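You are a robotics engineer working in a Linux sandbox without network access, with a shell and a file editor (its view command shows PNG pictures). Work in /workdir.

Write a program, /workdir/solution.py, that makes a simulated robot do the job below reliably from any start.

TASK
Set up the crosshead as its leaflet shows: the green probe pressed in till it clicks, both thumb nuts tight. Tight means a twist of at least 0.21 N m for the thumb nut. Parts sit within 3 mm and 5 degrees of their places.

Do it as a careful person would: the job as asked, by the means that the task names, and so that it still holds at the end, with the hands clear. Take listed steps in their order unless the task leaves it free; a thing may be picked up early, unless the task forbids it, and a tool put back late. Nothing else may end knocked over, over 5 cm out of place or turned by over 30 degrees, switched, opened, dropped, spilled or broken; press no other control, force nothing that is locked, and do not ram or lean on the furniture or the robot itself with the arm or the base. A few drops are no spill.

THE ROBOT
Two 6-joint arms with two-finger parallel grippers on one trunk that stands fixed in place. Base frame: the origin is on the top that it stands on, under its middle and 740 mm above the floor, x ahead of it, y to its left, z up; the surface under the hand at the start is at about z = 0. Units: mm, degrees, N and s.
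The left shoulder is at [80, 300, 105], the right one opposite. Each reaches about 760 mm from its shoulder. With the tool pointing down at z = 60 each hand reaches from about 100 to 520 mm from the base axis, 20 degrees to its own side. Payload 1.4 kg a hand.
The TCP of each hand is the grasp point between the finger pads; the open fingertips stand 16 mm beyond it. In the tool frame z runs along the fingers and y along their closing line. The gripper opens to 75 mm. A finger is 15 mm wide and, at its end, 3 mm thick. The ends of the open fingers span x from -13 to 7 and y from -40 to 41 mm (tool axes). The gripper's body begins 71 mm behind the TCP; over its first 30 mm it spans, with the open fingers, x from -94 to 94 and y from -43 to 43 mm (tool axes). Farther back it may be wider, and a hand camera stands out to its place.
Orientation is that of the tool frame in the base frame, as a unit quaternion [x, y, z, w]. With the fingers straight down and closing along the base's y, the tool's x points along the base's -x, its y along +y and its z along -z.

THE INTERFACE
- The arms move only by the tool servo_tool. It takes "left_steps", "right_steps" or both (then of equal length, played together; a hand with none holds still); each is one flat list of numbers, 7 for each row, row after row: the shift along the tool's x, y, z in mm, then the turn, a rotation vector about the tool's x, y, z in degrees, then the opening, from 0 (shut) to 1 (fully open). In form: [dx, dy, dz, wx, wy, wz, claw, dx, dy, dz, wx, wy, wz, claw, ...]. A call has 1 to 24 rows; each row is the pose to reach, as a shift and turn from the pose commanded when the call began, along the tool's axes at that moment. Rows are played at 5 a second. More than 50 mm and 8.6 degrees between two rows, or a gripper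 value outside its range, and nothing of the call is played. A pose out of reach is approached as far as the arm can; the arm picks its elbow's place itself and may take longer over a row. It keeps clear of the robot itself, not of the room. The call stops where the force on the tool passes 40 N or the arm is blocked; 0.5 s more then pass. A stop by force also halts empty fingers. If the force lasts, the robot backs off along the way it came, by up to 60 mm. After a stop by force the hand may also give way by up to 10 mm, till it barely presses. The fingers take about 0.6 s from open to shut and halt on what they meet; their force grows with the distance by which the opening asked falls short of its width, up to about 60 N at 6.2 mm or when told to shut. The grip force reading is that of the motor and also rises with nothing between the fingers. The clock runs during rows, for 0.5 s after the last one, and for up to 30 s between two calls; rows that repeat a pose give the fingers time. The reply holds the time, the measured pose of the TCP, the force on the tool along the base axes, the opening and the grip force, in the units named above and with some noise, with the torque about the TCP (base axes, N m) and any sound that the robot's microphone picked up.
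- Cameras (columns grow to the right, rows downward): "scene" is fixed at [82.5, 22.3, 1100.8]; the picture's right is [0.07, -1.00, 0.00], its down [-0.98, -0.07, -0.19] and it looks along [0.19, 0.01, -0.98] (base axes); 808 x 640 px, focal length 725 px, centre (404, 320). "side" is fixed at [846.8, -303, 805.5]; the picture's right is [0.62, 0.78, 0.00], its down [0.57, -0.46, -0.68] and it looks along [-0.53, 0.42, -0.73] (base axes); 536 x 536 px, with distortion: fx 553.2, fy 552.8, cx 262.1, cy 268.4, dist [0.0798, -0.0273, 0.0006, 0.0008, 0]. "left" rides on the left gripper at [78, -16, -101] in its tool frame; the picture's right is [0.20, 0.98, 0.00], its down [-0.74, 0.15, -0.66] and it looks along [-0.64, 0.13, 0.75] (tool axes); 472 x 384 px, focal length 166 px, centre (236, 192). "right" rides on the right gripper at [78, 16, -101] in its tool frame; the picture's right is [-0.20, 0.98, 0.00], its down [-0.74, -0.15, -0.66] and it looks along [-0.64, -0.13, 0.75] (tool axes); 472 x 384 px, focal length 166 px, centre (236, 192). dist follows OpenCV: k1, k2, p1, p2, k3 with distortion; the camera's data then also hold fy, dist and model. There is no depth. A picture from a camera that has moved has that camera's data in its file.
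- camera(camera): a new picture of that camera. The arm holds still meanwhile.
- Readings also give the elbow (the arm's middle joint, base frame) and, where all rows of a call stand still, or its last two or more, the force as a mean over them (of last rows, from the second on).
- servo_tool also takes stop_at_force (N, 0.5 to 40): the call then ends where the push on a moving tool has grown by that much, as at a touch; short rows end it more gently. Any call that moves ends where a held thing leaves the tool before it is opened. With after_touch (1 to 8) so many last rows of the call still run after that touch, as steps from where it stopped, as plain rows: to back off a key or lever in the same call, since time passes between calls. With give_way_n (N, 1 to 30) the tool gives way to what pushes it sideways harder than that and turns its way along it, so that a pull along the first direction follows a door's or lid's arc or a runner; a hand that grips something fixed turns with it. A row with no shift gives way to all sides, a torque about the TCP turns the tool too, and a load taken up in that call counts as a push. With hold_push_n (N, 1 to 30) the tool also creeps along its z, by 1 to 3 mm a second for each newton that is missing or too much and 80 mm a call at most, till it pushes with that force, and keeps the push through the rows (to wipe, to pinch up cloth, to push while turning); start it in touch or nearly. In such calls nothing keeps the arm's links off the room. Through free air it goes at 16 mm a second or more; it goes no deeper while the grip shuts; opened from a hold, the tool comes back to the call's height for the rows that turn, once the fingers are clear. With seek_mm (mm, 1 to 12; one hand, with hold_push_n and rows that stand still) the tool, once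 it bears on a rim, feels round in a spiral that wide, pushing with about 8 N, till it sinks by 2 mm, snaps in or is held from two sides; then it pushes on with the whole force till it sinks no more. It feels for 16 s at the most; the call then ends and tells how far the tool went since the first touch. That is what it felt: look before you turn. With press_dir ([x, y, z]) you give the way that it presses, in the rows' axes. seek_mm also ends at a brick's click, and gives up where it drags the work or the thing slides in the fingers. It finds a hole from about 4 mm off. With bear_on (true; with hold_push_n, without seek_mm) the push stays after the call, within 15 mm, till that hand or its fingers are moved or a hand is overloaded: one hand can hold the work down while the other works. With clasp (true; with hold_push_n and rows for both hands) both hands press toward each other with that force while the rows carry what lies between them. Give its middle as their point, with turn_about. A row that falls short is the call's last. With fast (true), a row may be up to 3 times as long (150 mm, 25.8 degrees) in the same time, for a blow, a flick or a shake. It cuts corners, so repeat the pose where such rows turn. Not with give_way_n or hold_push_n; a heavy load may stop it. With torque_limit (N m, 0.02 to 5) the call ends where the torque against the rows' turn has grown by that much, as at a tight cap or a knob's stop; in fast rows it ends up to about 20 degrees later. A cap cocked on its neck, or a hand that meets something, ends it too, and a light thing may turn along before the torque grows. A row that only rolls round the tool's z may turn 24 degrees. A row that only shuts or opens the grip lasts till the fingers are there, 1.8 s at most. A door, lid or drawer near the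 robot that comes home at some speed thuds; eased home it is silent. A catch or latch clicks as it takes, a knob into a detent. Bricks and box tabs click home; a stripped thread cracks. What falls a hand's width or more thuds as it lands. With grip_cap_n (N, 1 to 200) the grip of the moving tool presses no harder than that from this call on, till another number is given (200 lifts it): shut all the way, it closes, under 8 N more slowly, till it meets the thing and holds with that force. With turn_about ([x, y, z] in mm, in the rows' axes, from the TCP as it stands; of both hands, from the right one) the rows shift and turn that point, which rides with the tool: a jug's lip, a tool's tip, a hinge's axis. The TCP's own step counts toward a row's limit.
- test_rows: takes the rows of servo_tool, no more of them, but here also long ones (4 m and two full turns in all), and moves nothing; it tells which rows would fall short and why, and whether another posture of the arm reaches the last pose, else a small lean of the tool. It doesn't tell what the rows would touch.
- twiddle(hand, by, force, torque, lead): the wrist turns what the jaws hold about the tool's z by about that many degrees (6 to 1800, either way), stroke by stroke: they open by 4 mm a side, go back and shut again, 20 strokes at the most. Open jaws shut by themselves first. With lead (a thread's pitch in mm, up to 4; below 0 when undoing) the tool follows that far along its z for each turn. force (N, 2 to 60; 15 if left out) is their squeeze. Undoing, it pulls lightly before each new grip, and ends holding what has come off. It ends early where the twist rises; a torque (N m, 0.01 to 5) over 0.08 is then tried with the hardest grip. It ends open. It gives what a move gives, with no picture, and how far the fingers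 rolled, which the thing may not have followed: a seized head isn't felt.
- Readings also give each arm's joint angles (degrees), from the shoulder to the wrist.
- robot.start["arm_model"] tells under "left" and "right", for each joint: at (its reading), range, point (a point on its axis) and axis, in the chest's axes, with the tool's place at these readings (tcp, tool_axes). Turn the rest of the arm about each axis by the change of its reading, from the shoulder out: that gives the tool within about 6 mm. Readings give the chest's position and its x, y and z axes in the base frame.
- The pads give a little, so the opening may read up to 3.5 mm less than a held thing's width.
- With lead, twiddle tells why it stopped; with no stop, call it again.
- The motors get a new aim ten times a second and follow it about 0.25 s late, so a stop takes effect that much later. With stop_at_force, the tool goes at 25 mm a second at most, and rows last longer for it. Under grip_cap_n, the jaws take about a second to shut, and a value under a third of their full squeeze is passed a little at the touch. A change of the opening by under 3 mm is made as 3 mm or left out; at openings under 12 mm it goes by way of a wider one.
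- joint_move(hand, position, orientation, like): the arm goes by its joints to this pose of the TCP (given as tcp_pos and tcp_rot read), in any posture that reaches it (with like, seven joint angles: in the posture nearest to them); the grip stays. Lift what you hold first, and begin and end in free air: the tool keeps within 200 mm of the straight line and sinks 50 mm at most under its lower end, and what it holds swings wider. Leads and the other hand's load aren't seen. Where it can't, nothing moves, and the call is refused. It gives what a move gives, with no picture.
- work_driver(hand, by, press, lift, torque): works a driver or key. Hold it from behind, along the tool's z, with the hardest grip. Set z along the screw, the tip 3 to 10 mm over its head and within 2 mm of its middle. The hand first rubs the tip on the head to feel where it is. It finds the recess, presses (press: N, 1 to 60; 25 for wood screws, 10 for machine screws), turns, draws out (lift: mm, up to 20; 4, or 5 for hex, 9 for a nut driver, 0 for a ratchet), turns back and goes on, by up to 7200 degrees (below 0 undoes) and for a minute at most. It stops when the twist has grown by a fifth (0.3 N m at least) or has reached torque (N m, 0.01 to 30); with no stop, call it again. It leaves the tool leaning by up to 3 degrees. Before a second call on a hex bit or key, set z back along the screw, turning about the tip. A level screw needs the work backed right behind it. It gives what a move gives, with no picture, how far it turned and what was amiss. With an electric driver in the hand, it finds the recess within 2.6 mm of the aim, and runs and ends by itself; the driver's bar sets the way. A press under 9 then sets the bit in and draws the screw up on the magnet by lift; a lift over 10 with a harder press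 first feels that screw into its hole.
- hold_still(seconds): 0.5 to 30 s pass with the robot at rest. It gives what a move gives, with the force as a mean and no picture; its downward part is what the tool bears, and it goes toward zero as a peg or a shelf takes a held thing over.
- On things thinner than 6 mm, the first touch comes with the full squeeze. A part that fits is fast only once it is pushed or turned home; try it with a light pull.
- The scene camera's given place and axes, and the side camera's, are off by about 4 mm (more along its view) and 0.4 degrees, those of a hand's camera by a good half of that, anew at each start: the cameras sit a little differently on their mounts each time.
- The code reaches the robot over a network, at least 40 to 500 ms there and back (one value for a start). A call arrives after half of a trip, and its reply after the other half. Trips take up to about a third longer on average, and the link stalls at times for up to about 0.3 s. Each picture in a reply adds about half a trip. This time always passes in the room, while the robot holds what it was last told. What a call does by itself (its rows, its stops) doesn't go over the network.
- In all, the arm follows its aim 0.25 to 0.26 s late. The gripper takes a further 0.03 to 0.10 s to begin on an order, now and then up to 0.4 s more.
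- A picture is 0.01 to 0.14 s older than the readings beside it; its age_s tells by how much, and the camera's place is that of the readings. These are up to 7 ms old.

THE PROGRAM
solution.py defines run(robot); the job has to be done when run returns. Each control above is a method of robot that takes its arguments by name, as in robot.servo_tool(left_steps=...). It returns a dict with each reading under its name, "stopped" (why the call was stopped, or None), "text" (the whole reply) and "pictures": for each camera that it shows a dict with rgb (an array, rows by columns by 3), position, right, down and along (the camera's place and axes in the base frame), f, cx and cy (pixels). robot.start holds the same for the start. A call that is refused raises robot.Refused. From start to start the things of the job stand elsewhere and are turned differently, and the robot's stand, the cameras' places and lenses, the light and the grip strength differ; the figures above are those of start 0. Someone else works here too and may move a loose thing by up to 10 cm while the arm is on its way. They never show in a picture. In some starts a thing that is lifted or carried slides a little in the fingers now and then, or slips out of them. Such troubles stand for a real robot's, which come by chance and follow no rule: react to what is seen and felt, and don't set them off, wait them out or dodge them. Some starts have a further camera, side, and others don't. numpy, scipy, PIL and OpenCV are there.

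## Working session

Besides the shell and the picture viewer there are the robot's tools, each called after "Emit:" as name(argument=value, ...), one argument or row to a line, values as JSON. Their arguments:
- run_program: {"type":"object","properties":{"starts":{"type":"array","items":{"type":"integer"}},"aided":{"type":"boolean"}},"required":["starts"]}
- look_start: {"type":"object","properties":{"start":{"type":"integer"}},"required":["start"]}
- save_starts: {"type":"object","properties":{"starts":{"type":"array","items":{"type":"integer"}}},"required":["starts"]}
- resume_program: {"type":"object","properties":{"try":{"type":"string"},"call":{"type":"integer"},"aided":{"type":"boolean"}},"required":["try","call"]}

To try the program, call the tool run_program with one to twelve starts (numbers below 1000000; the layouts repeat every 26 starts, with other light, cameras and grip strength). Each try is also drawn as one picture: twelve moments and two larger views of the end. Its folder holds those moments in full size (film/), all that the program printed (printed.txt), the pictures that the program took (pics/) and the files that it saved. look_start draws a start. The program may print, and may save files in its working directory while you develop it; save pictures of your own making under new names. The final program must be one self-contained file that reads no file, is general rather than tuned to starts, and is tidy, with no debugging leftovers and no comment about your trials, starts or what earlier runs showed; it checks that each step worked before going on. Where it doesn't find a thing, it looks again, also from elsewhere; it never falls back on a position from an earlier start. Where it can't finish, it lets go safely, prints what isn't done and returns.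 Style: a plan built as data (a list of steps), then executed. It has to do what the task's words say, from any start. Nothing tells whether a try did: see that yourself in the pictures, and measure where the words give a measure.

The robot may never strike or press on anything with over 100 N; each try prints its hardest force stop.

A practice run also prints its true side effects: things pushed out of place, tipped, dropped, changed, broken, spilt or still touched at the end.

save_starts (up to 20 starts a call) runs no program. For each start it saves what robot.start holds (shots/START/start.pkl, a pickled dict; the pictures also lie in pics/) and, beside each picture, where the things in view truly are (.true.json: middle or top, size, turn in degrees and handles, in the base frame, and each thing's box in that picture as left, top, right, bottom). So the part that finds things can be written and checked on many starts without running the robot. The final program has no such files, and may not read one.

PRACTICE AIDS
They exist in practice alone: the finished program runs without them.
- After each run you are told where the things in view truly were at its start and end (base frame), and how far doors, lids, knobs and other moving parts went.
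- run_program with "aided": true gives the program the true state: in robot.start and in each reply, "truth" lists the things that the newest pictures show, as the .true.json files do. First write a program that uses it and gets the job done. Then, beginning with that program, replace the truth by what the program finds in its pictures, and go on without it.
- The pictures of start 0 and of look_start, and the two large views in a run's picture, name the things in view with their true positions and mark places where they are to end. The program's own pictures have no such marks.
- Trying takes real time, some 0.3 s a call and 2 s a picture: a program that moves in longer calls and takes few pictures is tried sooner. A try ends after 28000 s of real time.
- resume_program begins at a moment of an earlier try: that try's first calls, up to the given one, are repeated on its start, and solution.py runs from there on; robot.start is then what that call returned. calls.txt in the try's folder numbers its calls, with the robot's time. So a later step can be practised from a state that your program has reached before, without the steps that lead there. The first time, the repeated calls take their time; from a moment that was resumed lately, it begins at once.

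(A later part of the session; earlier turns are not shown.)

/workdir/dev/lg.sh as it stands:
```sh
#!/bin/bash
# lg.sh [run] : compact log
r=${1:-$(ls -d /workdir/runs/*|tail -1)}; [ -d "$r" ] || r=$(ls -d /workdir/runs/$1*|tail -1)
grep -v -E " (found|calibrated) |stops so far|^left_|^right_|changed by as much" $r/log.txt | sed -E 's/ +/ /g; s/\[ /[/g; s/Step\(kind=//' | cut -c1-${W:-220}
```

Emit:
run_program(
  starts=[4,5,6,8,9,11,12,13,14,18,19,21],
  aided=true,
)

```text
start 4: the program ran to its end; ended at 1295 s after 948 calls; force stops 0; side effects: none; picture: runs/032_start4/film.png
truly, at the start (base frame, mm): flow sleeve middle [173.0, -169.0, 20.0], turned 45.0 degrees; brass guider middle [466.0, 116.0, 22.0], turned -100.0 degrees; melt ring middle [464.0, -92.0, 8.0], turned 154.0 degrees; die carrier middle [248.0, 129.0, 11.0], turned -57.0 degrees; nosed die middle [139.0, -50.0, 13.0], turned 78.0 degrees; clamp plate middle [488.0, -562.0, 5.0], turned -147.0 degrees; thrust collar middle [361.0, -53.0, 5.0], turned 89.0 degrees; thrust collar middle [313.0, -321.0, 5.0], turned -44.0 degrees; cartridge heater middle [170.0, -255.0, 29.0], turned -1.0 degrees; cartridge heater middle [353.0, -353.0, 29.0], turned 2.0 degrees; cartridge heater middle [542.0, -228.0, 29.0], turned -32.0 degrees; cartridge heater middle [261.0, -372.0, 29.0], turned 33.0 degrees; thumb nut middle [480.0, -208.0, 7.0], turned 173.0 degrees; thumb nut middle [524.0, -364.0, 7.0], turned 151.0 degrees; heat probe middle [470.0, -305.0, 45.0], turned -90.0 degrees; tooling clipboard middle [650.0, 305.0, 6.0], turned -83.0 degrees
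truly, at the end (base frame, mm): flow sleeve middle [325.0, -175.0, 60.0], turned 127.0 degrees; brass guider middle [325.0, -175.0, 90.0], turned -144.0 degrees; melt ring middle [324.0, -175.0, 88.0], turned -153.0 degrees; die carrier middle [324.0, -175.0, 101.0], turned -57.0 degrees; nosed die middle [324.0, -175.0, 117.0], turned 78.0 degrees; clamp plate middle [325.0, -175.0, 126.0], turned -91.0 degrees; thrust collar middle [325.0, -217.0, 135.0], turned 89.0 degrees; thrust collar middle [326.0, -133.0, 136.0], turned -5.0 degrees; cartridge heater middle [285.0, -215.0, 61.0], turned -83.0 degrees; cartridge heater middle [365.0, -135.0, 61.0], turned 33.0 degrees; cartridge heater middle [285.0, -135.0, 61.0], turned -52.0 degrees; cartridge heater middle [365.0, -215.0, 61.0], turned 32.0 degrees; thumb nut middle [325.0, -133.0, 147.0], turned -42.0 degrees; thumb nut middle [325.0, -217.0, 146.0], turned -6.0 degrees; heat probe middle [283.0, -175.0, 69.0], turned -89.0 degrees
The crosshead is set up.

start 5: the program ran to its end; ended at 1101 s after 681 calls; force stops 0; side effects: none; picture: runs/032_start5/film.png
truly, at the start (base frame, mm): flow sleeve middle [579.0, 511.0, 20.0], turned 124.0 degrees; brass guider middle [398.0, 458.0, 22.0], turned -34.0 degrees; melt ring middle [483.0, 266.0, 8.0], turned 30.0 degrees; die carrier middle [399.0, 358.0, 11.0], turned 118.0 degrees; nosed die middle [511.0, 378.0, 13.0], turned -68.0 degrees; clamp plate middle [211.0, 345.0, 5.0], turned 138.0 degrees; thrust collar middle [159.0, 74.0, 5.0], turned -143.0 degrees; thrust collar middle [464.0, 182.0, 5.0], turned -147.0 degrees; cartridge heater middle [173.0, 161.0, 29.0], turned 29.0 degrees; cartridge heater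 middle [267.0, -211.0, 29.0], turned -126.0 degrees; cartridge heater middle [283.0, -120.0, 29.0], turned 137.0 degrees; cartridge heater middle [250.0, 91.0, 29.0], turned 158.0 degrees; thumb nut middle [149.0, -225.0, 7.0], turned 67.0 degrees; thumb nut middle [184.0, 225.0, 7.0], turned 139.0 degrees; heat probe middle [329.0, 18.0, 45.0], turned -135.0 degrees; copper paste tin middle [293.0, -357.0, 30.0], turned -97.0 degrees
truly, at the end (base frame, mm): flow sleeve middle [318.0, 212.0, 60.0], turned 111.0 degrees; melt ring middle [318.0, 212.0, 88.0], turned 75.0 degrees; die carrier middle [318.0, 212.0, 101.0], turned 132.0 degrees; nosed die middle [318.0, 212.0, 117.0], turned -63.0 degrees; clamp plate middle [211.0, 345.0, 5.0], turned 138.0 degrees; thrust collar middle [159.0, 74.0, 5.0], turned -143.0 degrees; thrust collar middle [464.0, 182.0, 5.0], turned -147.0 degrees; cartridge heater middle [318.0, 155.0, 61.0], turned -7.0 degrees; cartridge heater middle [261.0, 212.0, 61.0], turned -71.0 degrees; cartridge heater middle [319.0, 269.0, 61.0], turned 141.0 degrees; cartridge heater middle [375.0, 212.0, 61.0], turned -177.0 degrees; thumb nut middle [149.0, -225.0, 7.0], turned 67.0 degrees; thumb nut middle [184.0, 225.0, 7.0], turned 139.0 degrees; heat probe middle [374.0, 40.0, 23.0], turned -50.0 degrees
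Stopped: no probe is in sight. Not done: fit the probe, fit the plate, fit the collar, fit the collar, fit the nut, run the nut down, fit the nut, run the nut down, tighten the nut, tighten the nut, tighten the nut, clear the hands.

start 6: the program ran to its end; ended at 521 s after 395 calls; force stops 0; side effects: xh probe is still touched; picture: runs/032_start6/film.png
truly, at the start (base frame, mm): flow sleeve middle [278.0, -59.0, 20.0], turned 22.0 degrees; brass guider middle [164.0, -105.0, 22.0], turned -130.0 degrees; melt ring middle [413.0, -1.0, 8.0], turned 141.0 degrees; die carrier middle [379.0, 172.0, 11.0], turned 48.0 degrees; nosed die middle [346.0, 58.0, 13.0], turned 62.0 degrees; clamp plate middle [259.0, -361.0, 5.0], turned 22.0 degrees; thrust collar middle [386.0, -341.0, 5.0], turned -93.0 degrees; thrust collar middle [497.0, -43.0, 5.0], turned -73.0 degrees; cartridge heater middle [462.0, -250.0, 29.0], turned -135.0 degrees; cartridge heater middle [487.0, -122.0, 29.0], turned -105.0 degrees; cartridge heater middle [660.0, -359.0, 29.0], turned -143.0 degrees; cartridge heater middle [386.0, -406.0, 29.0], turned 83.0 degrees; thumb nut middle [759.0, -179.0, 7.0], turned -142.0 degrees; thumb nut middle [719.0, -416.0, 7.0], turned 29.0 degrees; heat probe middle [548.0, -166.0, 45.0], turned -45.0 degrees; tooling clipboard middle [244.0, 392.0, 6.0], turned -38.0 degrees
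truly, at the end (base frame, mm): flow sleeve middle [353.0, -177.0, 60.0], turned -72.0 degrees; brass guider middle [353.0, -177.0, 90.0], turned 135.0 degrees; melt ring middle [353.0, -176.0, 88.0], turned 81.0 degrees; die carrier middle [353.0, -176.0, 101.0], turned 24.0 degrees; nosed die middle [352.0, -177.0, 117.0], turned -2.0 degrees; clamp plate middle [259.0, -361.0, 5.0], turned 22.0 degrees; thrust collar middle [386.0, -341.0, 5.0], turned -93.0 degrees; thrust collar middle [497.0, -43.0, 5.0], turned -73.0 degrees; cartridge heater middle [410.0, -177.0, 61.0], turned -119.0 degrees; cartridge heater middle [297.0, -177.0, 61.0], turned -50.0 degrees; cartridge heater middle [353.0, -234.0, 61.0], turned -88.0 degrees; cartridge heater middle [354.0, -120.0, 61.0], turned 170.0 degrees; thumb nut middle [759.0, -179.0, 7.0], turned -142.0 degrees; thumb nut middle [719.0, -416.0, 7.0], turned 29.0 degrees; heat probe middle [324.0, -206.0, 76.0], turned -40.0 degrees; crosshead leaflet middle [631.0, 45.0, 133.0], turned -47.0 degrees
Stopped: row 1 steps farther than a row can; nothing moved. Not done: fit the probe, fit the plate, fit the collar, fit the collar, fit the nut, run the nut down, fit the nut, run the nut down, tighten the nut, tighten the nut, tighten the nut, clear the hands.

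start 8: the program ran to its end; ended at 450 s after 338 calls; force stops 0; side effects: xh probe is still touched; picture: runs/032_start8/film.png
truly, at the start (base frame, mm): flow sleeve middle [248.0, 555.0, 20.0], turned -74.0 degrees; brass guider middle [210.0, 346.0, 22.0], turned 109.0 degrees; melt ring middle [292.0, 425.0, 8.0], turned -56.0 degrees; die carrier middle [429.0, 377.0, 11.0], turned -83.0 degrees; nosed die middle [511.0, 430.0, 13.0], turned -15.0 degrees; clamp plate middle [298.0, -120.0, 5.0], turned -110.0 degrees; thrust collar middle [357.0, 89.0, 5.0], turned 27.0 degrees; thrust collar middle [166.0, 280.0, 5.0], turned 177.0 degrees; cartridge heater middle [535.0, 190.0, 29.0], turned 136.0 degrees; cartridge heater middle [400.0, 105.0, 29.0], turned 62.0 degrees; cartridge heater middle [291.0, 100.0, 29.0], turned -96.0 degrees; cartridge heater middle [248.0, 60.0, 29.0], turned -34.0 degrees; thumb nut middle [310.0, 352.0, 7.0], turned -62.0 degrees; thumb nut middle [448.0, 156.0, 7.0], turned -103.0 degrees; heat probe middle [470.0, 95.0, 45.0], turned -90.0 degrees; crosshead leaflet middle [664.0, 197.0, 133.0], turned -89.0 degrees
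truly, at the end (base frame, mm): flow sleeve middle [325.0, 225.0, 60.0], turned 152.0 degrees; brass guider middle [324.0, 225.0, 90.0], turned -30.0 degrees; melt ring middle [324.0, 225.0, 88.0], turned -165.0 degrees; die carrier middle [325.0, 226.0, 101.0], turned -162.0 degrees; nosed die middle [325.0, 226.0, 117.0], turned -94.0 degrees; clamp plate middle [298.0, -120.0, 5.0], turned -110.0 degrees; thrust collar middle [357.0, 89.0, 5.0], turned 27.0 degrees; thrust collar middle [166.0, 280.0, 5.0], turned 177.0 degrees; cartridge heater middle [285.0, 185.0, 61.0], turned 140.0 degrees; cartridge heater middle [285.0, 265.0, 61.0], turned 13.0 degrees; cartridge heater middle [365.0, 184.0, 61.0], turned -76.0 degrees; cartridge heater middle [365.0, 265.0, 61.0], turned 32.0 degrees; thumb nut middle [310.0, 352.0, 7.0], turned -62.0 degrees; thumb nut middle [448.0, 156.0, 7.0], turned -103.0 degrees; heat probe middle [282.0, 225.0, 76.0], turned -69.0 degrees; crosshead leaflet middle [664.0, 197.0, 133.0], turned -89.0 degrees
Stopped: row 1 steps farther than a row can; nothing moved. Not done: fit the probe, fit the plate, fit the collar, fit the collar, fit the nut, run the nut down, fit the nut, run the nut down, tighten the nut, tighten the nut, tighten the nut, clear the hands.

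start 9: the program ran to its end; ended at 1495 s after 1035 calls; force stops 0; side effects: none; picture: runs/032_start9/film.png
truly, at the start (base frame, mm): flow sleeve middle [300.0, 284.0, 20.0], turned 17.0 degrees; brass guider middle [165.0, 278.0, 22.0], turned -13.0 degrees; melt ring middle [487.0, 237.0, 8.0], turned -67.0 degrees; die carrier middle [187.0, 367.0, 11.0], turned 101.0 degrees; nosed die middle [332.0, 460.0, 13.0], turned -120.0 degrees; clamp plate middle [293.0, -29.0, 5.0], turned 166.0 degrees; thrust collar middle [414.0, -272.0, 5.0], turned -7.0 degrees; thrust collar middle [580.0, -61.0, 5.0], turned -75.0 degrees; cartridge heater middle [443.0, 98.0, 29.0], turned 3.0 degrees; cartridge heater middle [571.0, -160.0, 29.0], turned -6.0 degrees; cartridge heater middle [575.0, -112.0, 29.0], turned 162.0 degrees; cartridge heater middle [528.0, 51.0, 29.0], turned -7.0 degrees; thumb nut middle [468.0, 142.0, 7.0], turned -64.0 degrees; thumb nut middle [135.0, -41.0, 7.0], turned -26.0 degrees; heat probe middle [470.0, -5.0, 45.0], turned -90.0 degrees; crosshead leaflet middle [664.0, 184.0, 133.0], turned -93.0 degrees
truly, at the end (base frame, mm): flow sleeve middle [325.0, 125.0, 60.0], turned -74.0 degrees; brass guider middle [325.0, 125.0, 90.0], turned -88.0 degrees; melt ring middle [325.0, 125.0, 88.0], turned -167.0 degrees; die carrier middle [325.0, 126.0, 101.0], turned 110.0 degrees; nosed die middle [324.0, 125.0, 117.0], turned 140.0 degrees; clamp plate middle [324.0, 125.0, 126.0], turned 90.0 degrees; thrust collar middle [326.0, 168.0, 136.0], turned 36.0 degrees; thrust collar middle [325.0, 82.0, 135.0], turned -98.0 degrees; cartridge heater middle [365.0, 165.0, 61.0], turned 63.0 degrees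; cartridge heater middle [365.0, 85.0, 61.0], turned 54.0 degrees; cartridge heater middle [285.0, 85.0, 61.0], turned 173.0 degrees; cartridge heater middle [285.0, 165.0, 61.0], turned -18.0 degrees; thumb nut middle [325.0, 83.0, 146.0], turned 43.0 degrees; thumb nut middle [325.0, 167.0, 148.0], turned -177.0 degrees; heat probe middle [283.0, 125.0, 69.0], turned -61.0 degrees
The crosshead is set up.

start 11: the program ran to its end; ended at 271 s after 99 calls; force stops 0; side effects: none; picture: runs/032_start11/film.png
truly, at the start (base frame, mm): flow sleeve middle [391.0, 186.0, 20.0], turned 139.0 degrees; brass guider middle [474.0, 91.0, 22.0], turned -105.0 degrees; melt ring middle [419.0, 15.0, 8.0], turned -139.0 degrees; die carrier middle [320.0, 53.0, 11.0], turned 53.0 degrees; nosed die middle [161.0, 125.0, 13.0], turned 88.0 degrees; clamp plate middle [307.0, -335.0, 5.0], turned -29.0 degrees; thrust collar middle [144.0, -106.0, 5.0], turned -18.0 degrees; thrust collar middle [619.0, -392.0, 5.0], turned 127.0 degrees; cartridge heater middle [314.0, -441.0, 29.0], turned 56.0 degrees; cartridge heater middle [542.0, -325.0, 29.0], turned -92.0 degrees; cartridge heater middle [196.0, -165.0, 29.0], turned 82.0 degrees; cartridge heater middle [408.0, -400.0, 29.0], turned 142.0 degrees; thumb nut middle [509.0, -254.0, 7.0], turned -163.0 degrees; thumb nut middle [259.0, -442.0, 7.0], turned 95.0 degrees; heat probe middle [470.0, -305.0, 45.0], turned -90.0 degrees; tooling clipboard middle [650.0, 305.0, 6.0], turned -83.0 degrees
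truly, at the end (base frame, mm): flow sleeve middle [391.0, 186.0, 20.0], turned 139.0 degrees; brass guider middle [474.0, 91.0, 22.0], turned -105.0 degrees; melt ring middle [419.0, 15.0, 8.0], turned -139.0 degrees; die carrier middle [320.0, 53.0, 11.0], turned 53.0 degrees; nosed die middle [161.0, 125.0, 13.0], turned 88.0 degrees; clamp plate middle [307.0, -335.0, 5.0], turned -29.0 degrees; thrust collar middle [144.0, -106.0, 5.0], turned -18.0 degrees; thrust collar middle [619.0, -392.0, 5.0], turned 127.0 degrees; cartridge heater middle [314.0, -441.0, 29.0], turned 56.0 degrees; cartridge heater middle [542.0, -325.0, 29.0], turned -92.0 degrees; cartridge heater middle [196.0, -165.0, 29.0], turned 82.0 degrees; cartridge heater middle [408.0, -400.0, 29.0], turned 142.0 degrees; thumb nut middle [509.0, -254.0, 7.0], turned -163.0 degrees; thumb nut middle [259.0, -442.0, 7.0], turned 95.0 degrees; heat probe middle [470.0, -305.0, 45.0], turned -90.0 degrees
Stopped: the left arm fell short: None. Not done: calibrate the left arm, fit the sleeve, fit the guider, fit the ring, fit the carrier, fit the die, fit the heater, fit the heater, fit the heater, fit the heater, fit the probe, fit the plate, fit the collar, fit the collar, fit the nut, run the nut down, fit the nut, run the nut down, tighten the nut, tighten the nut, tighten the nut, clear the hands.

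start 12: the program ran to its end; ended at 1206 s after 854 calls; force stops 1, the hardest at 40 N; side effects: none; picture: runs/032_start12/film.png
truly, at the start (base frame, mm): flow sleeve middle [473.0, 325.0, 20.0], turned 110.0 degrees; brass guider middle [154.0, 217.0, 22.0], turned -103.0 degrees; melt ring middle [199.0, 312.0, 8.0], turned -151.0 degrees; die carrier middle [462.0, 522.0, 11.0], turned 112.0 degrees; nosed die middle [258.0, 406.0, 13.0], turned 127.0 degrees; clamp plate middle [451.0, 214.0, 5.0], turned -90.0 degrees; thrust collar middle [219.0, 33.0, 5.0], turned 138.0 degrees; thrust collar middle [289.0, -110.0, 5.0], turned -133.0 degrees; cartridge heater middle [359.0, 13.0, 29.0], turned -159.0 degrees; cartridge heater middle [222.0, 129.0, 29.0], turned 144.0 degrees; cartridge heater middle [454.0, -137.0, 29.0], turned -154.0 degrees; cartridge heater middle [395.0, 52.0, 29.0], turned 2.0 degrees; thumb nut middle [534.0, 243.0, 7.0], turned 169.0 degrees; thumb nut middle [547.0, 115.0, 7.0], turned -16.0 degrees; heat probe middle [470.0, 95.0, 45.0], turned -90.0 degrees; crosshead leaflet middle [679.0, 225.0, 133.0], turned -90.0 degrees
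truly, at the end (base frame, mm): flow sleeve middle [325.0, 225.0, 60.0], turned 10.0 degrees; brass guider middle [325.0, 225.0, 90.0], turned 178.0 degrees; melt ring middle [325.0, 226.0, 88.0], turned 29.0 degrees; die carrier middle [325.0, 226.0, 101.0], turned 13.0 degrees; nosed die middle [325.0, 225.0, 117.0], turned 26.0 degrees; clamp plate middle [326.0, 226.0, 126.0], turned -90.0 degrees; thrust collar middle [325.0, 267.0, 136.0], turned -172.0 degrees; thrust collar middle [326.0, 183.0, 135.0], turned -91.0 degrees; cartridge heater middle [365.0, 185.0, 61.0], turned -139.0 degrees; cartridge heater middle [365.0, 265.0, 61.0], turned -157.0 degrees; cartridge heater middle [285.0, 185.0, 61.0], turned -133.0 degrees; cartridge heater middle [285.0, 265.0, 61.0], turned -7.0 degrees; thumb nut middle [325.0, 267.0, 147.0], turned -72.0 degrees; thumb nut middle [325.0, 183.0, 146.0], turned 177.0 degrees; heat probe middle [283.0, 225.0, 69.0], turned -71.0 degrees
The crosshead is set up.

start 13: the program ran to its end; ended at 710 s after 315 calls; force stops 0; side effects: none; picture: runs/032_start13/film.png
truly, at the start (base frame, mm): flow sleeve middle [233.0, -155.0, 20.0], turned -114.0 degrees; brass guider middle [132.0, 81.0, 22.0], turned 146.0 degrees; melt ring middle [140.0, -20.0, 8.0], turned 116.0 degrees; die carrier middle [213.0, 194.0, 11.0], turned 178.0 degrees; nosed die middle [205.0, 120.0, 13.0], turned -56.0 degrees; clamp plate middle [667.0, 35.0, 5.0], turned -7.0 degrees; thrust collar middle [359.0, -112.0, 5.0], turned 93.0 degrees; thrust collar middle [376.0, 148.0, 5.0], turned 19.0 degrees; cartridge heater middle [491.0, -47.0, 29.0], turned 109.0 degrees; cartridge heater middle [288.0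, 247.0, 29.0], turned -133.0 degrees; cartridge heater middle [661.0, 284.0, 29.0], turned -143.0 degrees; cartridge heater middle [784.0, 238.0, 29.0], turned -40.0 degrees; thumb nut middle [463.0, -155.0, 7.0], turned -62.0 degrees; thumb nut middle [466.0, -93.0, 7.0], turned -150.0 degrees; heat probe middle [505.0, 170.0, 45.0], turned 0.0 degrees; crosshead leaflet middle [409.0, 381.0, 133.0], turned 1.0 degrees
truly, at the end (base frame, mm): flow sleeve middle [375.0, 25.0, 60.0], turned -47.0 degrees; brass guider middle [374.0, 25.0, 90.0], turned -144.0 degrees; melt ring middle [374.0, 25.0, 88.0], turned -174.0 degrees; die carrier middle [374.0, 25.0, 101.0], turned 169.0 degrees; nosed die middle [373.0, 26.0, 117.0], turned -36.0 degrees; clamp plate middle [667.0, 35.0, 5.0], turned -7.0 degrees; thrust collar middle [359.0, -112.0, 5.0], turned 93.0 degrees; thrust collar middle [376.0, 148.0, 5.0], turned 19.0 degrees; cartridge heater middle [335.0, -15.0, 61.0], turned 158.0 degrees; cartridge heater middle [336.0, 65.0, 61.0], turned 138.0 degrees; cartridge heater middle [415.0, 65.0, 61.0], turned 128.0 degrees; cartridge heater middle [218.0, 38.0, 7.0], turned -76.0 degrees; thumb nut middle [463.0, -155.0, 7.0], turned -62.0 degrees; thumb nut middle [466.0, -93.0, 7.0], turned -150.0 degrees; heat probe middle [505.0, 170.0, 45.0], turned 0.0 degrees
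Stopped: the heater is out of reach. Not done: fit the heater, fit the probe, fit the plate, fit the collar, fit the collar, fit the nut, run the nut down, fit the nut, run the nut down, tighten the nut, tighten the nut, tighten the nut, clear the hands.

start 14: the program ran to its end; ended at 517 s after 364 calls; force stops 0; side effects: xh heater3 is still touched; picture: runs/032_start14/film.png
truly, at the start (base frame, mm): flow sleeve middle [295.0, -17.0, 20.0], turned 119.0 degrees; brass guider middle [432.0, -279.0, 22.0], turned 151.0 degrees; melt ring middle [415.0, -56.0, 8.0], turned 131.0 degrees; die carrier middle [175.0, -89.0, 11.0], turned 118.0 degrees; nosed die middle [275.0, 85.0, 13.0], turned -7.0 degrees; clamp plate middle [188.0, -228.0, 5.0], turned -141.0 degrees; thrust collar middle [462.0, -423.0, 5.0], turned 121.0 degrees; thrust collar middle [559.0, -103.0, 5.0], turned 36.0 degrees; cartridge heater middle [482.0, -263.0, 29.0], turned 32.0 degrees; cartridge heater middle [350.0, -311.0, 29.0], turned -4.0 degrees; cartridge heater middle [567.0, -364.0, 29.0], turned 95.0 degrees; cartridge heater middle [765.0, -161.0, 29.0], turned 108.0 degrees; thumb nut middle [463.0, -107.0, 7.0], turned 41.0 degrees; thumb nut middle [616.0, -143.0, 7.0], turned -91.0 degrees; heat probe middle [548.0, -166.0, 45.0], turned -45.0 degrees; tooling clipboard middle [244.0, 392.0, 6.0], turned -38.0 degrees
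truly, at the end (base frame, mm): flow sleeve middle [353.0, -177.0, 60.0], turned 24.0 degrees; brass guider middle [354.0, -177.0, 90.0], turned 96.0 degrees; melt ring middle [354.0, -177.0, 88.0], turned 11.0 degrees; die carrier middle [354.0, -177.0, 101.0], turned 33.0 degrees; nosed die middle [353.0, -177.0, 117.0], turned -83.0 degrees; clamp plate middle [188.0, -228.0, 5.0], turned -141.0 degrees; thrust collar middle [462.0, -423.0, 5.0], turned 121.0 degrees; thrust collar middle [559.0, -103.0, 5.0], turned 36.0 degrees; cartridge heater middle [410.0, -177.0, 61.0], turned 57.0 degrees; cartridge heater middle [354.0, -120.0, 61.0], turned 61.0 degrees; cartridge heater middle [297.0, -177.0, 61.0], turned 140.0 degrees; cartridge heater middle [363.0, -233.0, 99.0], turned 109.0 degrees; thumb nut middle [463.0, -107.0, 7.0], turned 41.0 degrees; thumb nut middle [616.0, -143.0, 7.0], turned -91.0 degrees; heat probe middle [548.0, -166.0, 45.0], turned -45.0 degrees; crosshead leaflet middle [569.0, 115.0, 133.0], turned -46.0 degrees
Stopped: row 1 steps farther than a row can; nothing moved. Not done: fit the heater, fit the probe, fit the plate, fit the collar, fit the collar, fit the nut, run the nut down, fit the nut, run the nut down, tighten the nut, tighten the nut, tighten the nut, clear the hands.

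start 18: the program ran to its end; ended at 531 s after 339 calls; force stops 0; side effects: xh heater2 is still touched; picture: runs/032_start18/film.png
truly, at the start (base frame, mm): flow sleeve middle [152.0, 72.0, 20.0], turned 133.0 degrees; brass guider middle [482.0, -45.0, 22.0], turned 157.0 degrees; melt ring middle [176.0, -43.0, 8.0], turned 8.0 degrees; die carrier middle [431.0, 38.0, 11.0], turned -169.0 degrees; nosed die middle [583.0, 110.0, 13.0], turned 9.0 degrees; clamp plate middle [160.0, -194.0, 5.0], turned 68.0 degrees; thrust collar middle [243.0, -340.0, 5.0], turned 119.0 degrees; thrust collar middle [529.0, -199.0, 5.0], turned 89.0 degrees; cartridge heater middle [290.0, -495.0, 29.0], turned 15.0 degrees; cartridge heater middle [392.0, -338.0, 29.0], turned 173.0 degrees; cartridge heater middle [114.0, -136.0, 7.0], turned -178.0 degrees; cartridge heater middle [611.0, -468.0, 29.0], turned 24.0 degrees; thumb nut middle [437.0, -200.0, 7.0], turned 87.0 degrees; thumb nut middle [519.0, -296.0, 7.0], turned 8.0 degrees; heat probe middle [470.0, -305.0, 45.0], turned -90.0 degrees; tooling clipboard middle [650.0, 305.0, 6.0], turned -83.0 degrees
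truly, at the end (base frame, mm): flow sleeve middle [325.0, -175.0, 60.0], turned 142.0 degrees; melt ring middle [324.0, -175.0, 88.0], turned 52.0 degrees; die carrier middle [324.0, -175.0, 101.0], turned -139.0 degrees; nosed die middle [324.0, -175.0, 117.0], turned -51.0 degrees; clamp plate middle [160.0, -194.0, 5.0], turned 68.0 degrees; thrust collar middle [243.0, -340.0, 5.0], turned 119.0 degrees; thrust collar middle [529.0, -199.0, 5.0], turned 89.0 degrees; cartridge heater middle [366.0, -135.0, 61.0], turned 75.0 degrees; cartridge heater middle [365.0, -216.0, 61.0], turned 164.0 degrees; cartridge heater middle [278.0, -132.0, 99.0], turned -166.0 degrees; cartridge heater middle [611.0, -468.0, 29.0], turned 24.0 degrees; thumb nut middle [437.0, -200.0, 7.0], turned 87.0 degrees; thumb nut middle [519.0, -296.0, 7.0], turned 8.0 degrees; heat probe middle [470.0, -305.0, 45.0], turned -90.0 degrees; crosshead leaflet middle [679.0, -175.0, 133.0], turned -90.0 degrees
Stopped: row 1 steps farther than a row can; nothing moved. Not done: fit the heater, fit the heater, fit the probe, fit the plate, fit the collar, fit the collar, fit the nut, run the nut down, fit the nut, run the nut down, tighten the nut, tighten the nut, tighten the nut, clear the hands.

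start 19: the program ran to its end; ended at 1769 s after 1050 calls; force stops 0; side effects: none; picture: runs/032_start19/film.png
truly, at the start (base frame, mm): flow sleeve middle [277.0, 608.0, 20.0], turned 95.0 degrees; brass guider middle [441.0, 282.0, 22.0], turned -78.0 degrees; melt ring middle [414.0, 410.0, 8.0], turned 46.0 degrees; die carrier middle [184.0, 351.0, 11.0], turned -156.0 degrees; nosed die middle [431.0, 495.0, 13.0], turned -80.0 degrees; clamp plate middle [318.0, 23.0, 5.0], turned 21.0 degrees; thrust collar middle [327.0, -120.0, 5.0], turned 97.0 degrees; thrust collar middle [480.0, 209.0, 5.0], turned 140.0 degrees; cartridge heater middle [499.0, -130.0, 29.0], turned -94.0 degrees; cartridge heater middle [408.0, 67.0, 29.0], turned -56.0 degrees; cartridge heater middle [226.0, 19.0, 29.0], turned 116.0 degrees; cartridge heater middle [439.0, 194.0, 29.0], turned 98.0 degrees; thumb nut middle [682.0, 22.0, 7.0], turned -31.0 degrees; thumb nut middle [565.0, -14.0, 7.0], turned -114.0 degrees; heat probe middle [470.0, 95.0, 45.0], turned -90.0 degrees; crosshead leaflet middle [653.0, 283.0, 133.0], turned -93.0 degrees
truly, at the end (base frame, mm): flow sleeve middle [325.0, 225.0, 60.0], turned -44.0 degrees; brass guider middle [325.0, 225.0, 90.0], turned 172.0 degrees; melt ring middle [324.0, 224.0, 88.0], turned -54.0 degrees; die carrier middle [324.0, 225.0, 101.0], turned -117.0 degrees; nosed die middle [325.0, 225.0, 117.0], turned -170.0 degrees; clamp plate middle [325.0, 224.0, 126.0], turned -90.0 degrees; thrust collar middle [326.0, 266.0, 136.0], turned 147.0 degrees; thrust collar middle [325.0, 183.0, 135.0], turned 167.0 degrees; cartridge heater middle [285.0, 185.0, 61.0], turned -73.0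 degrees; cartridge heater middle [285.0, 265.0, 61.0], turned -75.0 degrees; cartridge heater middle [365.0, 265.0, 61.0], turned -164.0 degrees; cartridge heater middle [365.0, 185.0, 61.0], turned 118.0 degrees; thumb nut middle [325.0, 183.0, 147.0], turned 178.0 degrees; thumb nut middle [325.0, 267.0, 147.0], turned 53.0 degrees; heat probe middle [283.0, 225.0, 69.0], turned -60.0 degrees
The crosshead is set up.

start 21: the program ran to its end; ended at 1306 s after 858 calls; force stops 0; side effects: none; picture: runs/032_start21/film.png
truly, at the start (base frame, mm): flow sleeve middle [283.0, -317.0, 20.0], turned -16.0 degrees; brass guider middle [439.0, -9.0, 22.0], turned 90.0 degrees; melt ring middle [532.0, -332.0, 8.0], turned -85.0 degrees; die carrier middle [324.0, 197.0, 11.0], turned 62.0 degrees; nosed die middle [145.0, 21.0, 13.0], turned -38.0 degrees; clamp plate middle [471.0, -169.0, 5.0], turned -53.0 degrees; thrust collar middle [181.0, -191.0, 5.0], turned -180.0 degrees; thrust collar middle [258.0, -55.0, 5.0], turned -167.0 degrees; cartridge heater middle [375.0, -583.0, 29.0], turned 22.0 degrees; cartridge heater middle [528.0, -270.0, 29.0], turned 152.0 degrees; cartridge heater middle [368.0, -298.0, 29.0], turned -26.0 degrees; cartridge heater middle [519.0, -414.0, 29.0], turned -113.0 degrees; thumb nut middle [319.0, -388.0, 7.0], turned 99.0 degrees; thumb nut middle [320.0, -481.0, 7.0], turned -29.0 degrees; heat probe middle [470.0, -305.0, 45.0], turned -90.0 degrees; tooling clipboard middle [650.0, 305.0, 6.0], turned -83.0 degrees
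truly, at the end (base frame, mm): flow sleeve middle [325.0, -175.0, 60.0], turned 73.0 degrees; brass guider middle [325.0, -175.0, 90.0], turned 141.0 degrees; melt ring middle [325.0, -174.0, 88.0], turned 25.0 degrees; die carrier middle [325.0, -174.0, 101.0], turned 12.0 degrees; nosed die middle [325.0, -175.0, 117.0], turned -58.0 degrees; clamp plate middle [325.0, -175.0, 126.0], turned -90.0 degrees; thrust collar middle [325.0, -216.0, 135.0], turned -171.0 degrees; thrust collar middle [326.0, -134.0, 136.0], turned 173.0 degrees; cartridge heater middle [365.0, -215.0, 61.0], turned 42.0 degrees; cartridge heater middle [285.0, -215.0, 61.0], turned 152.0 degrees; cartridge heater middle [365.0, -135.0, 61.0], turned -6.0 degrees; cartridge heater middle [285.0, -135.0, 61.0], turned -113.0 degrees; thumb nut middle [325.0, -133.0, 147.0], turned -89.0 degrees; thumb nut middle [325.0, -217.0, 146.0], turned -172.0 degrees; heat probe middle [283.0, -175.0, 69.0], turned -90.0 degrees
The crosshead is set up.
```

```bash
cd /workdir; for s in 4 9 12 19 21; do echo == $s; W=170 dev/lg.sh 032_start$s | grep -E "TROUBLE|STOPPED|END|KEY| rake|set down" ; done; for s in 6 8; do echo == $s; W=200 dev/lg.sh 032_start$s | awk '/hold probe/{f=1} f' | head -70; done
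```

```text
== 4
389 t503 KEY servo_tool right hand out of reach, approached as far as the arm can row 3 (row 3: the arm would meet the robot's body; short by 6.0 mm and 2.0 degrees)
389 t503 KEY servo_tool heard snap
710 t988 STOPPED stopped in row 3 (right hand): the held thing left the tool; the commanded pose is now the measured one
737 t1021 STOPPED stopped in row 5 (right hand): the held thing left the tool; the commanded pose is now the measured one
763 t1052 STOPPED stopped in row 6 (right hand): the held thing left the tool; the commanded pose is now the measured one
788 t1084 STOPPED stopped in row 6 (right hand): the held thing left the tool; the commanded pose is now the measured one
836 t1147 STOPPED stopped in row 6 (right hand): the held thing left the tool; the commanded pose is now the measured one
861 t1178 STOPPED stopped in row 5 (right hand): the held thing left the tool; the commanded pose is now the measured one
885 t1209 STOPPED stopped in row 5 (right hand): the held thing left the tool; the commanded pose is now the measured one
909 t1239 STOPPED stopped in row 6 (right hand): the held thing left the tool; the commanded pose is now the measured one
935 t1275 STOPPED stopped in row 6 (right hand): the held thing left the tool; the commanded pose is now the measured one
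948 t1295 END real 2212
== 9
64 t112 TROUBLE the guider is not where it was seen
99 t168 TROUBLE the ring is not where it was seen
419 t611 KEY servo_tool heard snap
863 t1274 STOPPED stopped in row 6 (left hand): the held thing left the tool; the commanded pose is now the measured one
889 t1306 STOPPED stopped in row 3 (left hand): the held thing left the tool; the commanded pose is now the measured one
914 t1337 STOPPED stopped in row 6 (left hand): the held thing left the tool; the commanded pose is now the measured one
965 t1404 STOPPED stopped in row 6 (left hand): the held thing left the tool; the commanded pose is now the measured one
989 t1434 STOPPED stopped in row 6 (left hand): the held thing left the tool; the commanded pose is now the measured one
1035 t1495 END real 2502
== 12
96 t153 TROUBLE the left arm fell short: None
97 t155 set down [370. 420. 0.] 0.00 [3.52]
341 t486 STOPPED stopped in row 3 (left hand): the force on the tool passed its limit at 40 N (the readings are from after the stop); the commanded pose is now the measur
341 t486 KEY servo_tool heard snap
361 t504 set down [280. 540. 0.] 40.00 [9.56 9.83 9.92 9.40 10.44 10.51 10.08 15.22 10.23 10.33 10.35 9.75 10.10 10.00 9.18 10.11 10.14 11.06 9.83 9.86 9.40 10.82 9.66 10
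768 t1094 STOPPED stopped in row 4 (left hand): the held thing left the tool; the commanded pose is now the measured one
794 t1124 STOPPED stopped in row 5 (left hand): the held thing left the tool; the commanded pose is now the measured one
819 t1155 STOPPED stopped in row 6 (left hand): the held thing left the tool; the commanded pose is now the measured one
841 t1186 STOPPED stopped in row 6 (left hand): the held thing left the tool; the commanded pose is now the measured one
854 t1206 END real 1866
== 19
332 t547 KEY servo_tool heard snap
574 t930 rake right 6.29 [0.79 0.41 -0.46] [0.79 0.41 -0.46] [0.79 0.41 -0.46] [0.13 0.63 0.77] [inf inf inf inf inf 6.29 7.78 7.91 9.28 9.30]
591 t985 rake right 6.43 [0.77 0.4 -0.5 ] [0.77 0.4 -0.5 ] [0.75 0.39 -0.54] [0.15 0.64 0.75] [inf inf inf inf inf 6.43 7.62 7.98 9.10 9.49]
626 t1071 set down [160. 180. 0.] 60.00 [4.77]
797 t1380 STOPPED stopped in row 6 (left hand): the held thing left the tool; the commanded pose is now the measured one
823 t1419 STOPPED stopped in row 3 (left hand): the held thing left the tool; the commanded pose is now the measured one
847 t1455 STOPPED stopped in row 5 (left hand): the held thing left the tool; the commanded pose is now the measured one
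871 t1489 STOPPED stopped in row 6 (left hand): the held thing left the tool; the commanded pose is now the measured one
895 t1524 STOPPED stopped in row 6 (left hand): the held thing left the tool; the commanded pose is now the measured one
919 t1560 STOPPED stopped in row 6 (left hand): the held thing left the tool; the commanded pose is now the measured one
1014 t1708 STOPPED stopped in row 6 (left hand): the held thing left the tool; the commanded pose is now the measured one
1037 t1746 STOPPED stopped in row 6 (left hand): the held thing left the tool; the commanded pose is now the measured one
1050 t1769 END real 3166
== 21
304 t467 KEY servo_tool heard snap
700 t1091 STOPPED stopped in row 6 (right hand): the held thing left the tool; the commanded pose is now the measured one
775 t1192 STOPPED stopped in row 5 (right hand): the held thing left the tool; the commanded pose is now the measured one
858 t1305 END real 2302
== 6
339 t467 hold probe right 8.48 tilt 40 [3.08 0. 33.54] 40 45 bank -0.00
340 t471 swept right [13.04 12.09 88.57 43.31 72.78 -21.3 ] [0.06 0.66 -0.24 -0.12 0. 0.14] [-1.13 1.87 2.54] False
341 t471 #115 locate probe agree 0.99 n 82
341 t471 sighted probe [550.12 -171.8 18.88] [544.96 -173.73 21.99] 0.98
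342 t473 swept right [10.7 28.07 80.78 35.9 71.86 -23.59] [-0.06 -0.16 -0.18 0.04 -0.06 0.23] [1.39 -1.86 -1.7 ] False
343 t473 #116 locate probe agree 0.88 n 82
343 t473 sighted probe [548.78 -173.66 21.03] [547.5 -174.43 21.96] 0.90
346 t477 at grasp [-0.63 0.64 0.47 0.12 -0.17 0.02] [4. 0.5 1.1]
347 t478 shut 13.00 54.00 [-0.33 0.25 0.75 -0.17 -0.33 -0.26] [0.87 0.43 0.97]
349 t480 TRUTH heat probe [548. -167. 76.] 1
349 t480 #117 grip probe agree 0.90 n 99
350 t483 swept right [9.57 -20.9 126.89 40.81 68.02 -29. ] [0.04 -0.39 0.18 -0.35 -0.35 0.21] [1.4 -1.45 1.62] True
351 t483 TRUTH heat probe [326. -209. 104.] 1
351 t483 #118 locate block agree 0.96 n 123
351 t483 #119 locate block agree 0.98 n 123
351 t483 #120 grip probe agree 0.93 n 104
353 t485 TRUTH heat probe [325. -206. 97.] 1
353 t485 #121 locate block agree 0.96 n 122
354 t486 above 0 0 [-0.74 0.21 2.19]
355 t488 peck [2.73 -1.02 0.73] [0.6 0.19 -2.9 0.19 -0.15 0.01]
356 t489 sank [1.66 -1.13 0.01] [0.6 -0.45 -4.69 0.11 0.18 0.09]
357 t490 sank [1.46 -1.35 0.01] [-0.03 0.46 -5.02 -0.09 -0.01 -0.05]
358 t490 TRUTH heat probe [327. -205. 93.] 2
358 t490 #122 locate block agree 0.94 n 118
358 t490 stopped at [2.73 -1.15 24.88]
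358 t490 #123 grip probe agree 0.85 n 107
358 t490 slid [5.41 -1.4 0. ]
362 t494 above 0 0 [0.32 0.07 2.81]
363 t495 peck [1.18 -0.9 -1.85] [0.9 0.02 -1.2 0.03 0.13 0.03]
364 t496 sank [0.7 -0.78 -6.49] [-1.33 -1.41 -1.83 0.08 0.06 0.06]
366 t498 sank [1.35 -0.07 -9.01] [0.12 -0.66 -5.02 0.18 0.01 0.09]
368 t501 sank [0.98 -0.92 -9.22] [-0.03 0.62 -5.47 -0.03 -0.09 -0.08]
369 t501 TRUTH heat probe [323. -207. 84.] 1
369 t501 #124 locate block agree 0.93 n 119
370 t502 rocked [-1.46 1.49 10.61]
371 t504 rocked [-1.1 0.27 7.4 ]
372 t505 rocked [0.15 0.22 7.75]
373 t506 rocked [0.07 1.28 7.53]
374 t507 rocked [-0.51 -0.37 7.42]
376 t508 TRUTH heat probe [324. -207. 78.] 0
376 t508 #125 locate block agree 0.96 n 115
376 t508 stopped at [0.7 -0.11 8.47]
377 t510 pressed 8 [-0.67 0.16 -0.62] [0.16 -0.77 -7.78 0.17 0.04 0.06] [1.2 -1.2 8.2]
378 t511 pressed 12 [-1.6 -0.24 -1.38] [0.31 -0.72 -11.86 0.17 0.06 0.1 ] [0.9 -1. 12. ]
379 t512 pressed 16 [-3.15 -1.02 -3.5 ] [-0.46 -0.2 -15.27 0.04 -0.07 -0.02] [2.2 0.2 13.6]
380 t514 pressed 20 [-4.59 -1.89 -6.83] [-1.13 -0.27 -18.27 -0.02 -0.09 -0.03] [0.9 0.6 16.9]
381 t515 pressed 24 [-6.28 -2.54 -9.56] [-0.62 -0.71 -22.71 0.09 -0.03 0.04] [0.1 1.2 22.5]
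382 t516 KEY servo_tool right hand out of reach, approached as far as the arm can row 2 (row 2: the arm would meet the robot's body; short by 6.0 mm and 1.0 degrees)
382 t516 pressed 28 [-6.29 -1.57 -9.86] [0.07 -1.04 -27.42 0.11 0.09 0.12] [2.2 -0.6 24.9]
383 t516 KEY servo_tool right hand out of reach, approached as far as the arm can row 1 (row 1: the arm would meet the robot's body; short by 4.0 mm and 1.0 degrees)
383 t516 pressed 31 [-6.42 -2.41 -10.09] [-0.67 0.67 -31.25 -0.06 -0.19 -0.1 ] [-0.8 -0.2 24.3]
384 t517 KEY servo_tool right hand out of reach, approached as far as the arm can row 1 (row 1: the arm would meet the robot's body; short by 4.0 mm and 1.0 degrees)
384 t517 pressed 34 [-6.31 -2.42 -9.97] [0.07 0.01 -33.95 -0.01 0.02 0.01] [0.4 0.8 23.8]
385 t518 KEY servo_tool right hand out of reach, approached as far as the arm can row 1 (row 1: the arm would meet the robot's body; short by 5.0 mm and 1.0 degrees)
385 t518 pressed 37 [-6.31 -2.42 -9.97] [0. -0.01 -36.92 -0. 0.01 0. ] [-0.8 -0.4 23.8]
386 t519 KEY servo_tool right hand out of reach, approached as far as the arm can row 1 (row 1: the arm would meet the robot's body; short by 4.0 mm and 1.0 degrees)
386 t519 pressed 40 [-6.32 -2.42 -10.08] [-0.15 -0.03 -39.88 -0. -0.02 -0.01] [0.7 0.8 24. ]
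387 t520 KEY servo_tool right hand out of reach, approached as far as the arm can row 1 (row 1: the arm would meet the robot's body; short by 4.0 mm and 1.0 degrees)
387 t520 pressed 43 [-6.32 -2.42 -10.08] [0. -0.01 -42.91 -0. 0.01 0. ] [-0.1 0.4 24.3]
387 t520 TROUBLE the probe does not click
387 t520 TROUBLE row 1 steps farther than a row can; nothing moved
387 t520 TROUBLE row 1 steps farther than a row can; nothing moved
387 t520 TROUBLE row 1 steps farther than a row can; nothing moved
387 t520 TROUBLE row 1 steps farther than a row can; nothing moved
387 t520 TROUBLE row 1 steps farther than a row can; nothing moved
387 t520 TROUBLE row 1 steps farther than a row can; nothing moved
387 t520 END real 587
== 8
288 t402 hold probe left 7.77 tilt 40 [3.08 0. 33.54] -20 0 bank -0.00
289 t406 swept left [23.36 1.09 102.07 39.16 92.1 0.1 ] [-0.33 -0. 0.43 -0.35 -0.21 -0.22] [1.33 1.15 -0.54] False
290 t406 #105 locate probe agree 0.98 n 83
290 t406 sighted probe [472.96 91.86 18.1 ] [467.2 94.62 21.99] 0.97
291 t410 swept left [27.44 15.84 98.08 28.05 93.99 3.45] [-0.13 0.17 0.54 -0.42 0.11 -0.09] [-0.43 -2.15 1.49] False
292 t410 #106 locate probe agree 0.91 n 83
292 t410 sighted probe [469.74 92.38 20.8 ] [467.61 92.82 21.95] 0.88
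295 t413 at grasp [0.38 -0.06 0.19 -0.14 0.09 0.01] [1.6 -0.5 0. ]
296 t414 shut 12.90 50.30 [-0.5 0.59 0.38 -0.08 -0.04 -0.07] [0.75 -0.41 0.8 ]
298 t416 TRUTH heat probe [469. 95. 76.] 0
298 t416 #107 grip probe agree 0.85 n 101
299 t420 swept left [25.8 -33.01 133.7 44.28 106.27 18.59] [0.25 -0.59 0.71 -0.39 0.3 0.16] [1.36 1.47 1.99] True
300 t420 TRUTH heat probe [285. 226. 105.] 0
300 t420 #108 locate block agree 0.93 n 121
300 t420 #109 locate block agree 0.96 n 120
300 t420 #110 grip probe agree 0.88 n 103
302 t422 TRUTH heat probe [284. 225. 97.] 1
302 t422 #111 locate block agree 0.92 n 123
303 t423 above 0 0 [-0.32 -0.61 2.45]
304 t424 peck [3.2 -2.21 0.92] [1.38 0.92 -3.92 -0.21 -0.2 -0.17]
305 t425 sank [2.57 -2.57 0.5 ] [-0.14 -0.57 -4.85 0.13 -0.01 0.12]
306 t425 TRUTH heat probe [287. 223. 93.] 2
306 t425 #112 locate block agree 0.90 n 121
306 t425 stopped at [3.15 -2.85 24.77]
306 t425 #113 grip probe agree 0.83 n 100
306 t425 slid [5.27 -2.57 0.01]
311 t430 above 0 0 [0.16 0.18 3.09]
312 t431 peck [1.05 -1.1 -1.45] [1.13 0.34 -1.71 -0.06 0.04 -0.07]
313 t432 sank [0.34 -0.09 -5.81] [-1.74 -0.79 -1.53 0.22 0.11 0.12]
314 t433 sank [1.47 -0.41 -11.4 ] [3.05 -0.73 -5.84 0.11 -0.15 -0.06]
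315 t434 sank [1.55 -0.13 -13.56] [3.74 -1.44 -4.47 0.26 0.27 0.08]
317 t437 sank [0.97 0.38 -14.96] [-0.68 -1.36 -4.8 0.3 -0.13 0.2 ]
318 t438 sank [0.62 -0.15 -15.02] [-0.06 1.23 -5.45 -0.28 -0.12 -0.14]
319 t438 TRUTH heat probe [283. 225. 78.] 1
319 t438 #114 locate block agree 0.94 n 113
319 t438 stopped at [0.55 0.38 9.12]
320 t440 pressed 8 [-0.62 -0.13 -1.26] [-0.15 1.06 -7.33 -0.21 0.02 -0.14] [1.9 0.1 7.8]
321 t441 pressed 12 [-2.61 0.79 -4.51] [0.09 0.28 -9.84 -0.02 0.29 -0.06] [4.1 1.1 9.1]
322 t442 pressed 16 [-2.99 1.49 -6.45] [0.29 1.69 -14.24 -0.34 0.32 -0.23] [1.1 1.3 14. ]
323 t443 KEY servo_tool left hand out of reach, approached as far as the arm can row 2 (row 2: the arm would meet the robot's body; short by 10.0 mm and 2.0 degrees)
323 t443 pressed 20 [-2.95 1.67 -6.77] [-0.46 0.09 -19.79 -0.03 -0.08 -0. ] [1.2 0.3 15.9]
324 t444 KEY servo_tool left hand out of reach, approached as far as the arm can row 1 (row 1: the arm would meet the robot's body; short by 6.0 mm and 1.0 degrees)
324 t444 pressed 24 [-2.95 1.67 -6.77] [-0.01 -0.01 -23.94 0. 0.01 0. ] [0.4 0.7 15.8]
325 t444 KEY servo_tool left hand out of reach, approached as far as the arm can row 1 (row 1: the arm would meet the robot's body; short by 6.0 mm and 1.0 degrees)
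325 t444 pressed 28 [-2.95 1.67 -6.77] [-0.01 -0.01 -27.93 0. 0.01 0. ] [1.7 0.7 16.1]
326 t445 KEY servo_tool left hand out of reach, approached as far as the arm can row 1 (row 1: the arm would meet the robot's body; short by 5.0 mm and 1.0 degrees)
326 t445 pressed 31 [-2.95 1.67 -6.77] [-0.01 -0.01 -30.93 0. 0.01 0. ] [0.9 -0.3 15.9]
327 t446 KEY servo_tool left hand out of reach, approached as far as the arm can row 1 (row 1: the arm would meet the robot's body; short by 6.0 mm and 1.0 degrees)
327 t446 pressed 34 [-2.95 1.67 -6.77] [-0.01 -0.01 -33.92 0. 0.01 0. ] [2.1 1.4 15.7]
328 t447 KEY servo_tool left hand out of reach, approached as far as the arm can row 1 (row 1: the arm would meet the robot's body; short by 4.0 mm and 1.0 degrees)
328 t447 pressed 37 [-2.95 1.67 -6.77] [-0.01 -0.01 -36.91 0. 0.01 0. ] [1. 0.7 15.8]
329 t448 KEY servo_tool left hand out of reach, approached as far as the arm can row 1 (row 1: the arm would meet the robot's body; short by 3.0 mm and 1.0 degrees)
329 t448 pressed 40 [-2.83 1.95 -6.78] [-0.2 -0.55 -39.83 0.09 -0.01 0.06] [0.9 -0.3 14.9]
330 t449 KEY servo_tool left hand out of reach, approached as far as the arm can row 1 (row 1: the arm would meet the robot's body; short by 4.0 mm and 1.0 degrees)
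330 t449 pressed 43 [-2.84 1.95 -6.88] [-0.07 0. -42.82 0. 0.01 0. ] [1.6 0.9 15. ]
330 t449 TROUBLE the probe does not click
330 t449 TROUBLE row 1 steps farther than a row can; nothing moved
330 t449 TROUBLE row 1 steps farther than a row can; nothing moved
330 t449 TROUBLE row 1 steps farther than a row can; nothing moved
330 t449 TROUBLE row 1 steps farther than a row can; nothing moved
330 t449 TROUBLE row 1 steps farther than a row can; nothing moved
330 t449 TROUBLE row 1 steps farther than a row can; nothing moved
330 t449 END real 513
```

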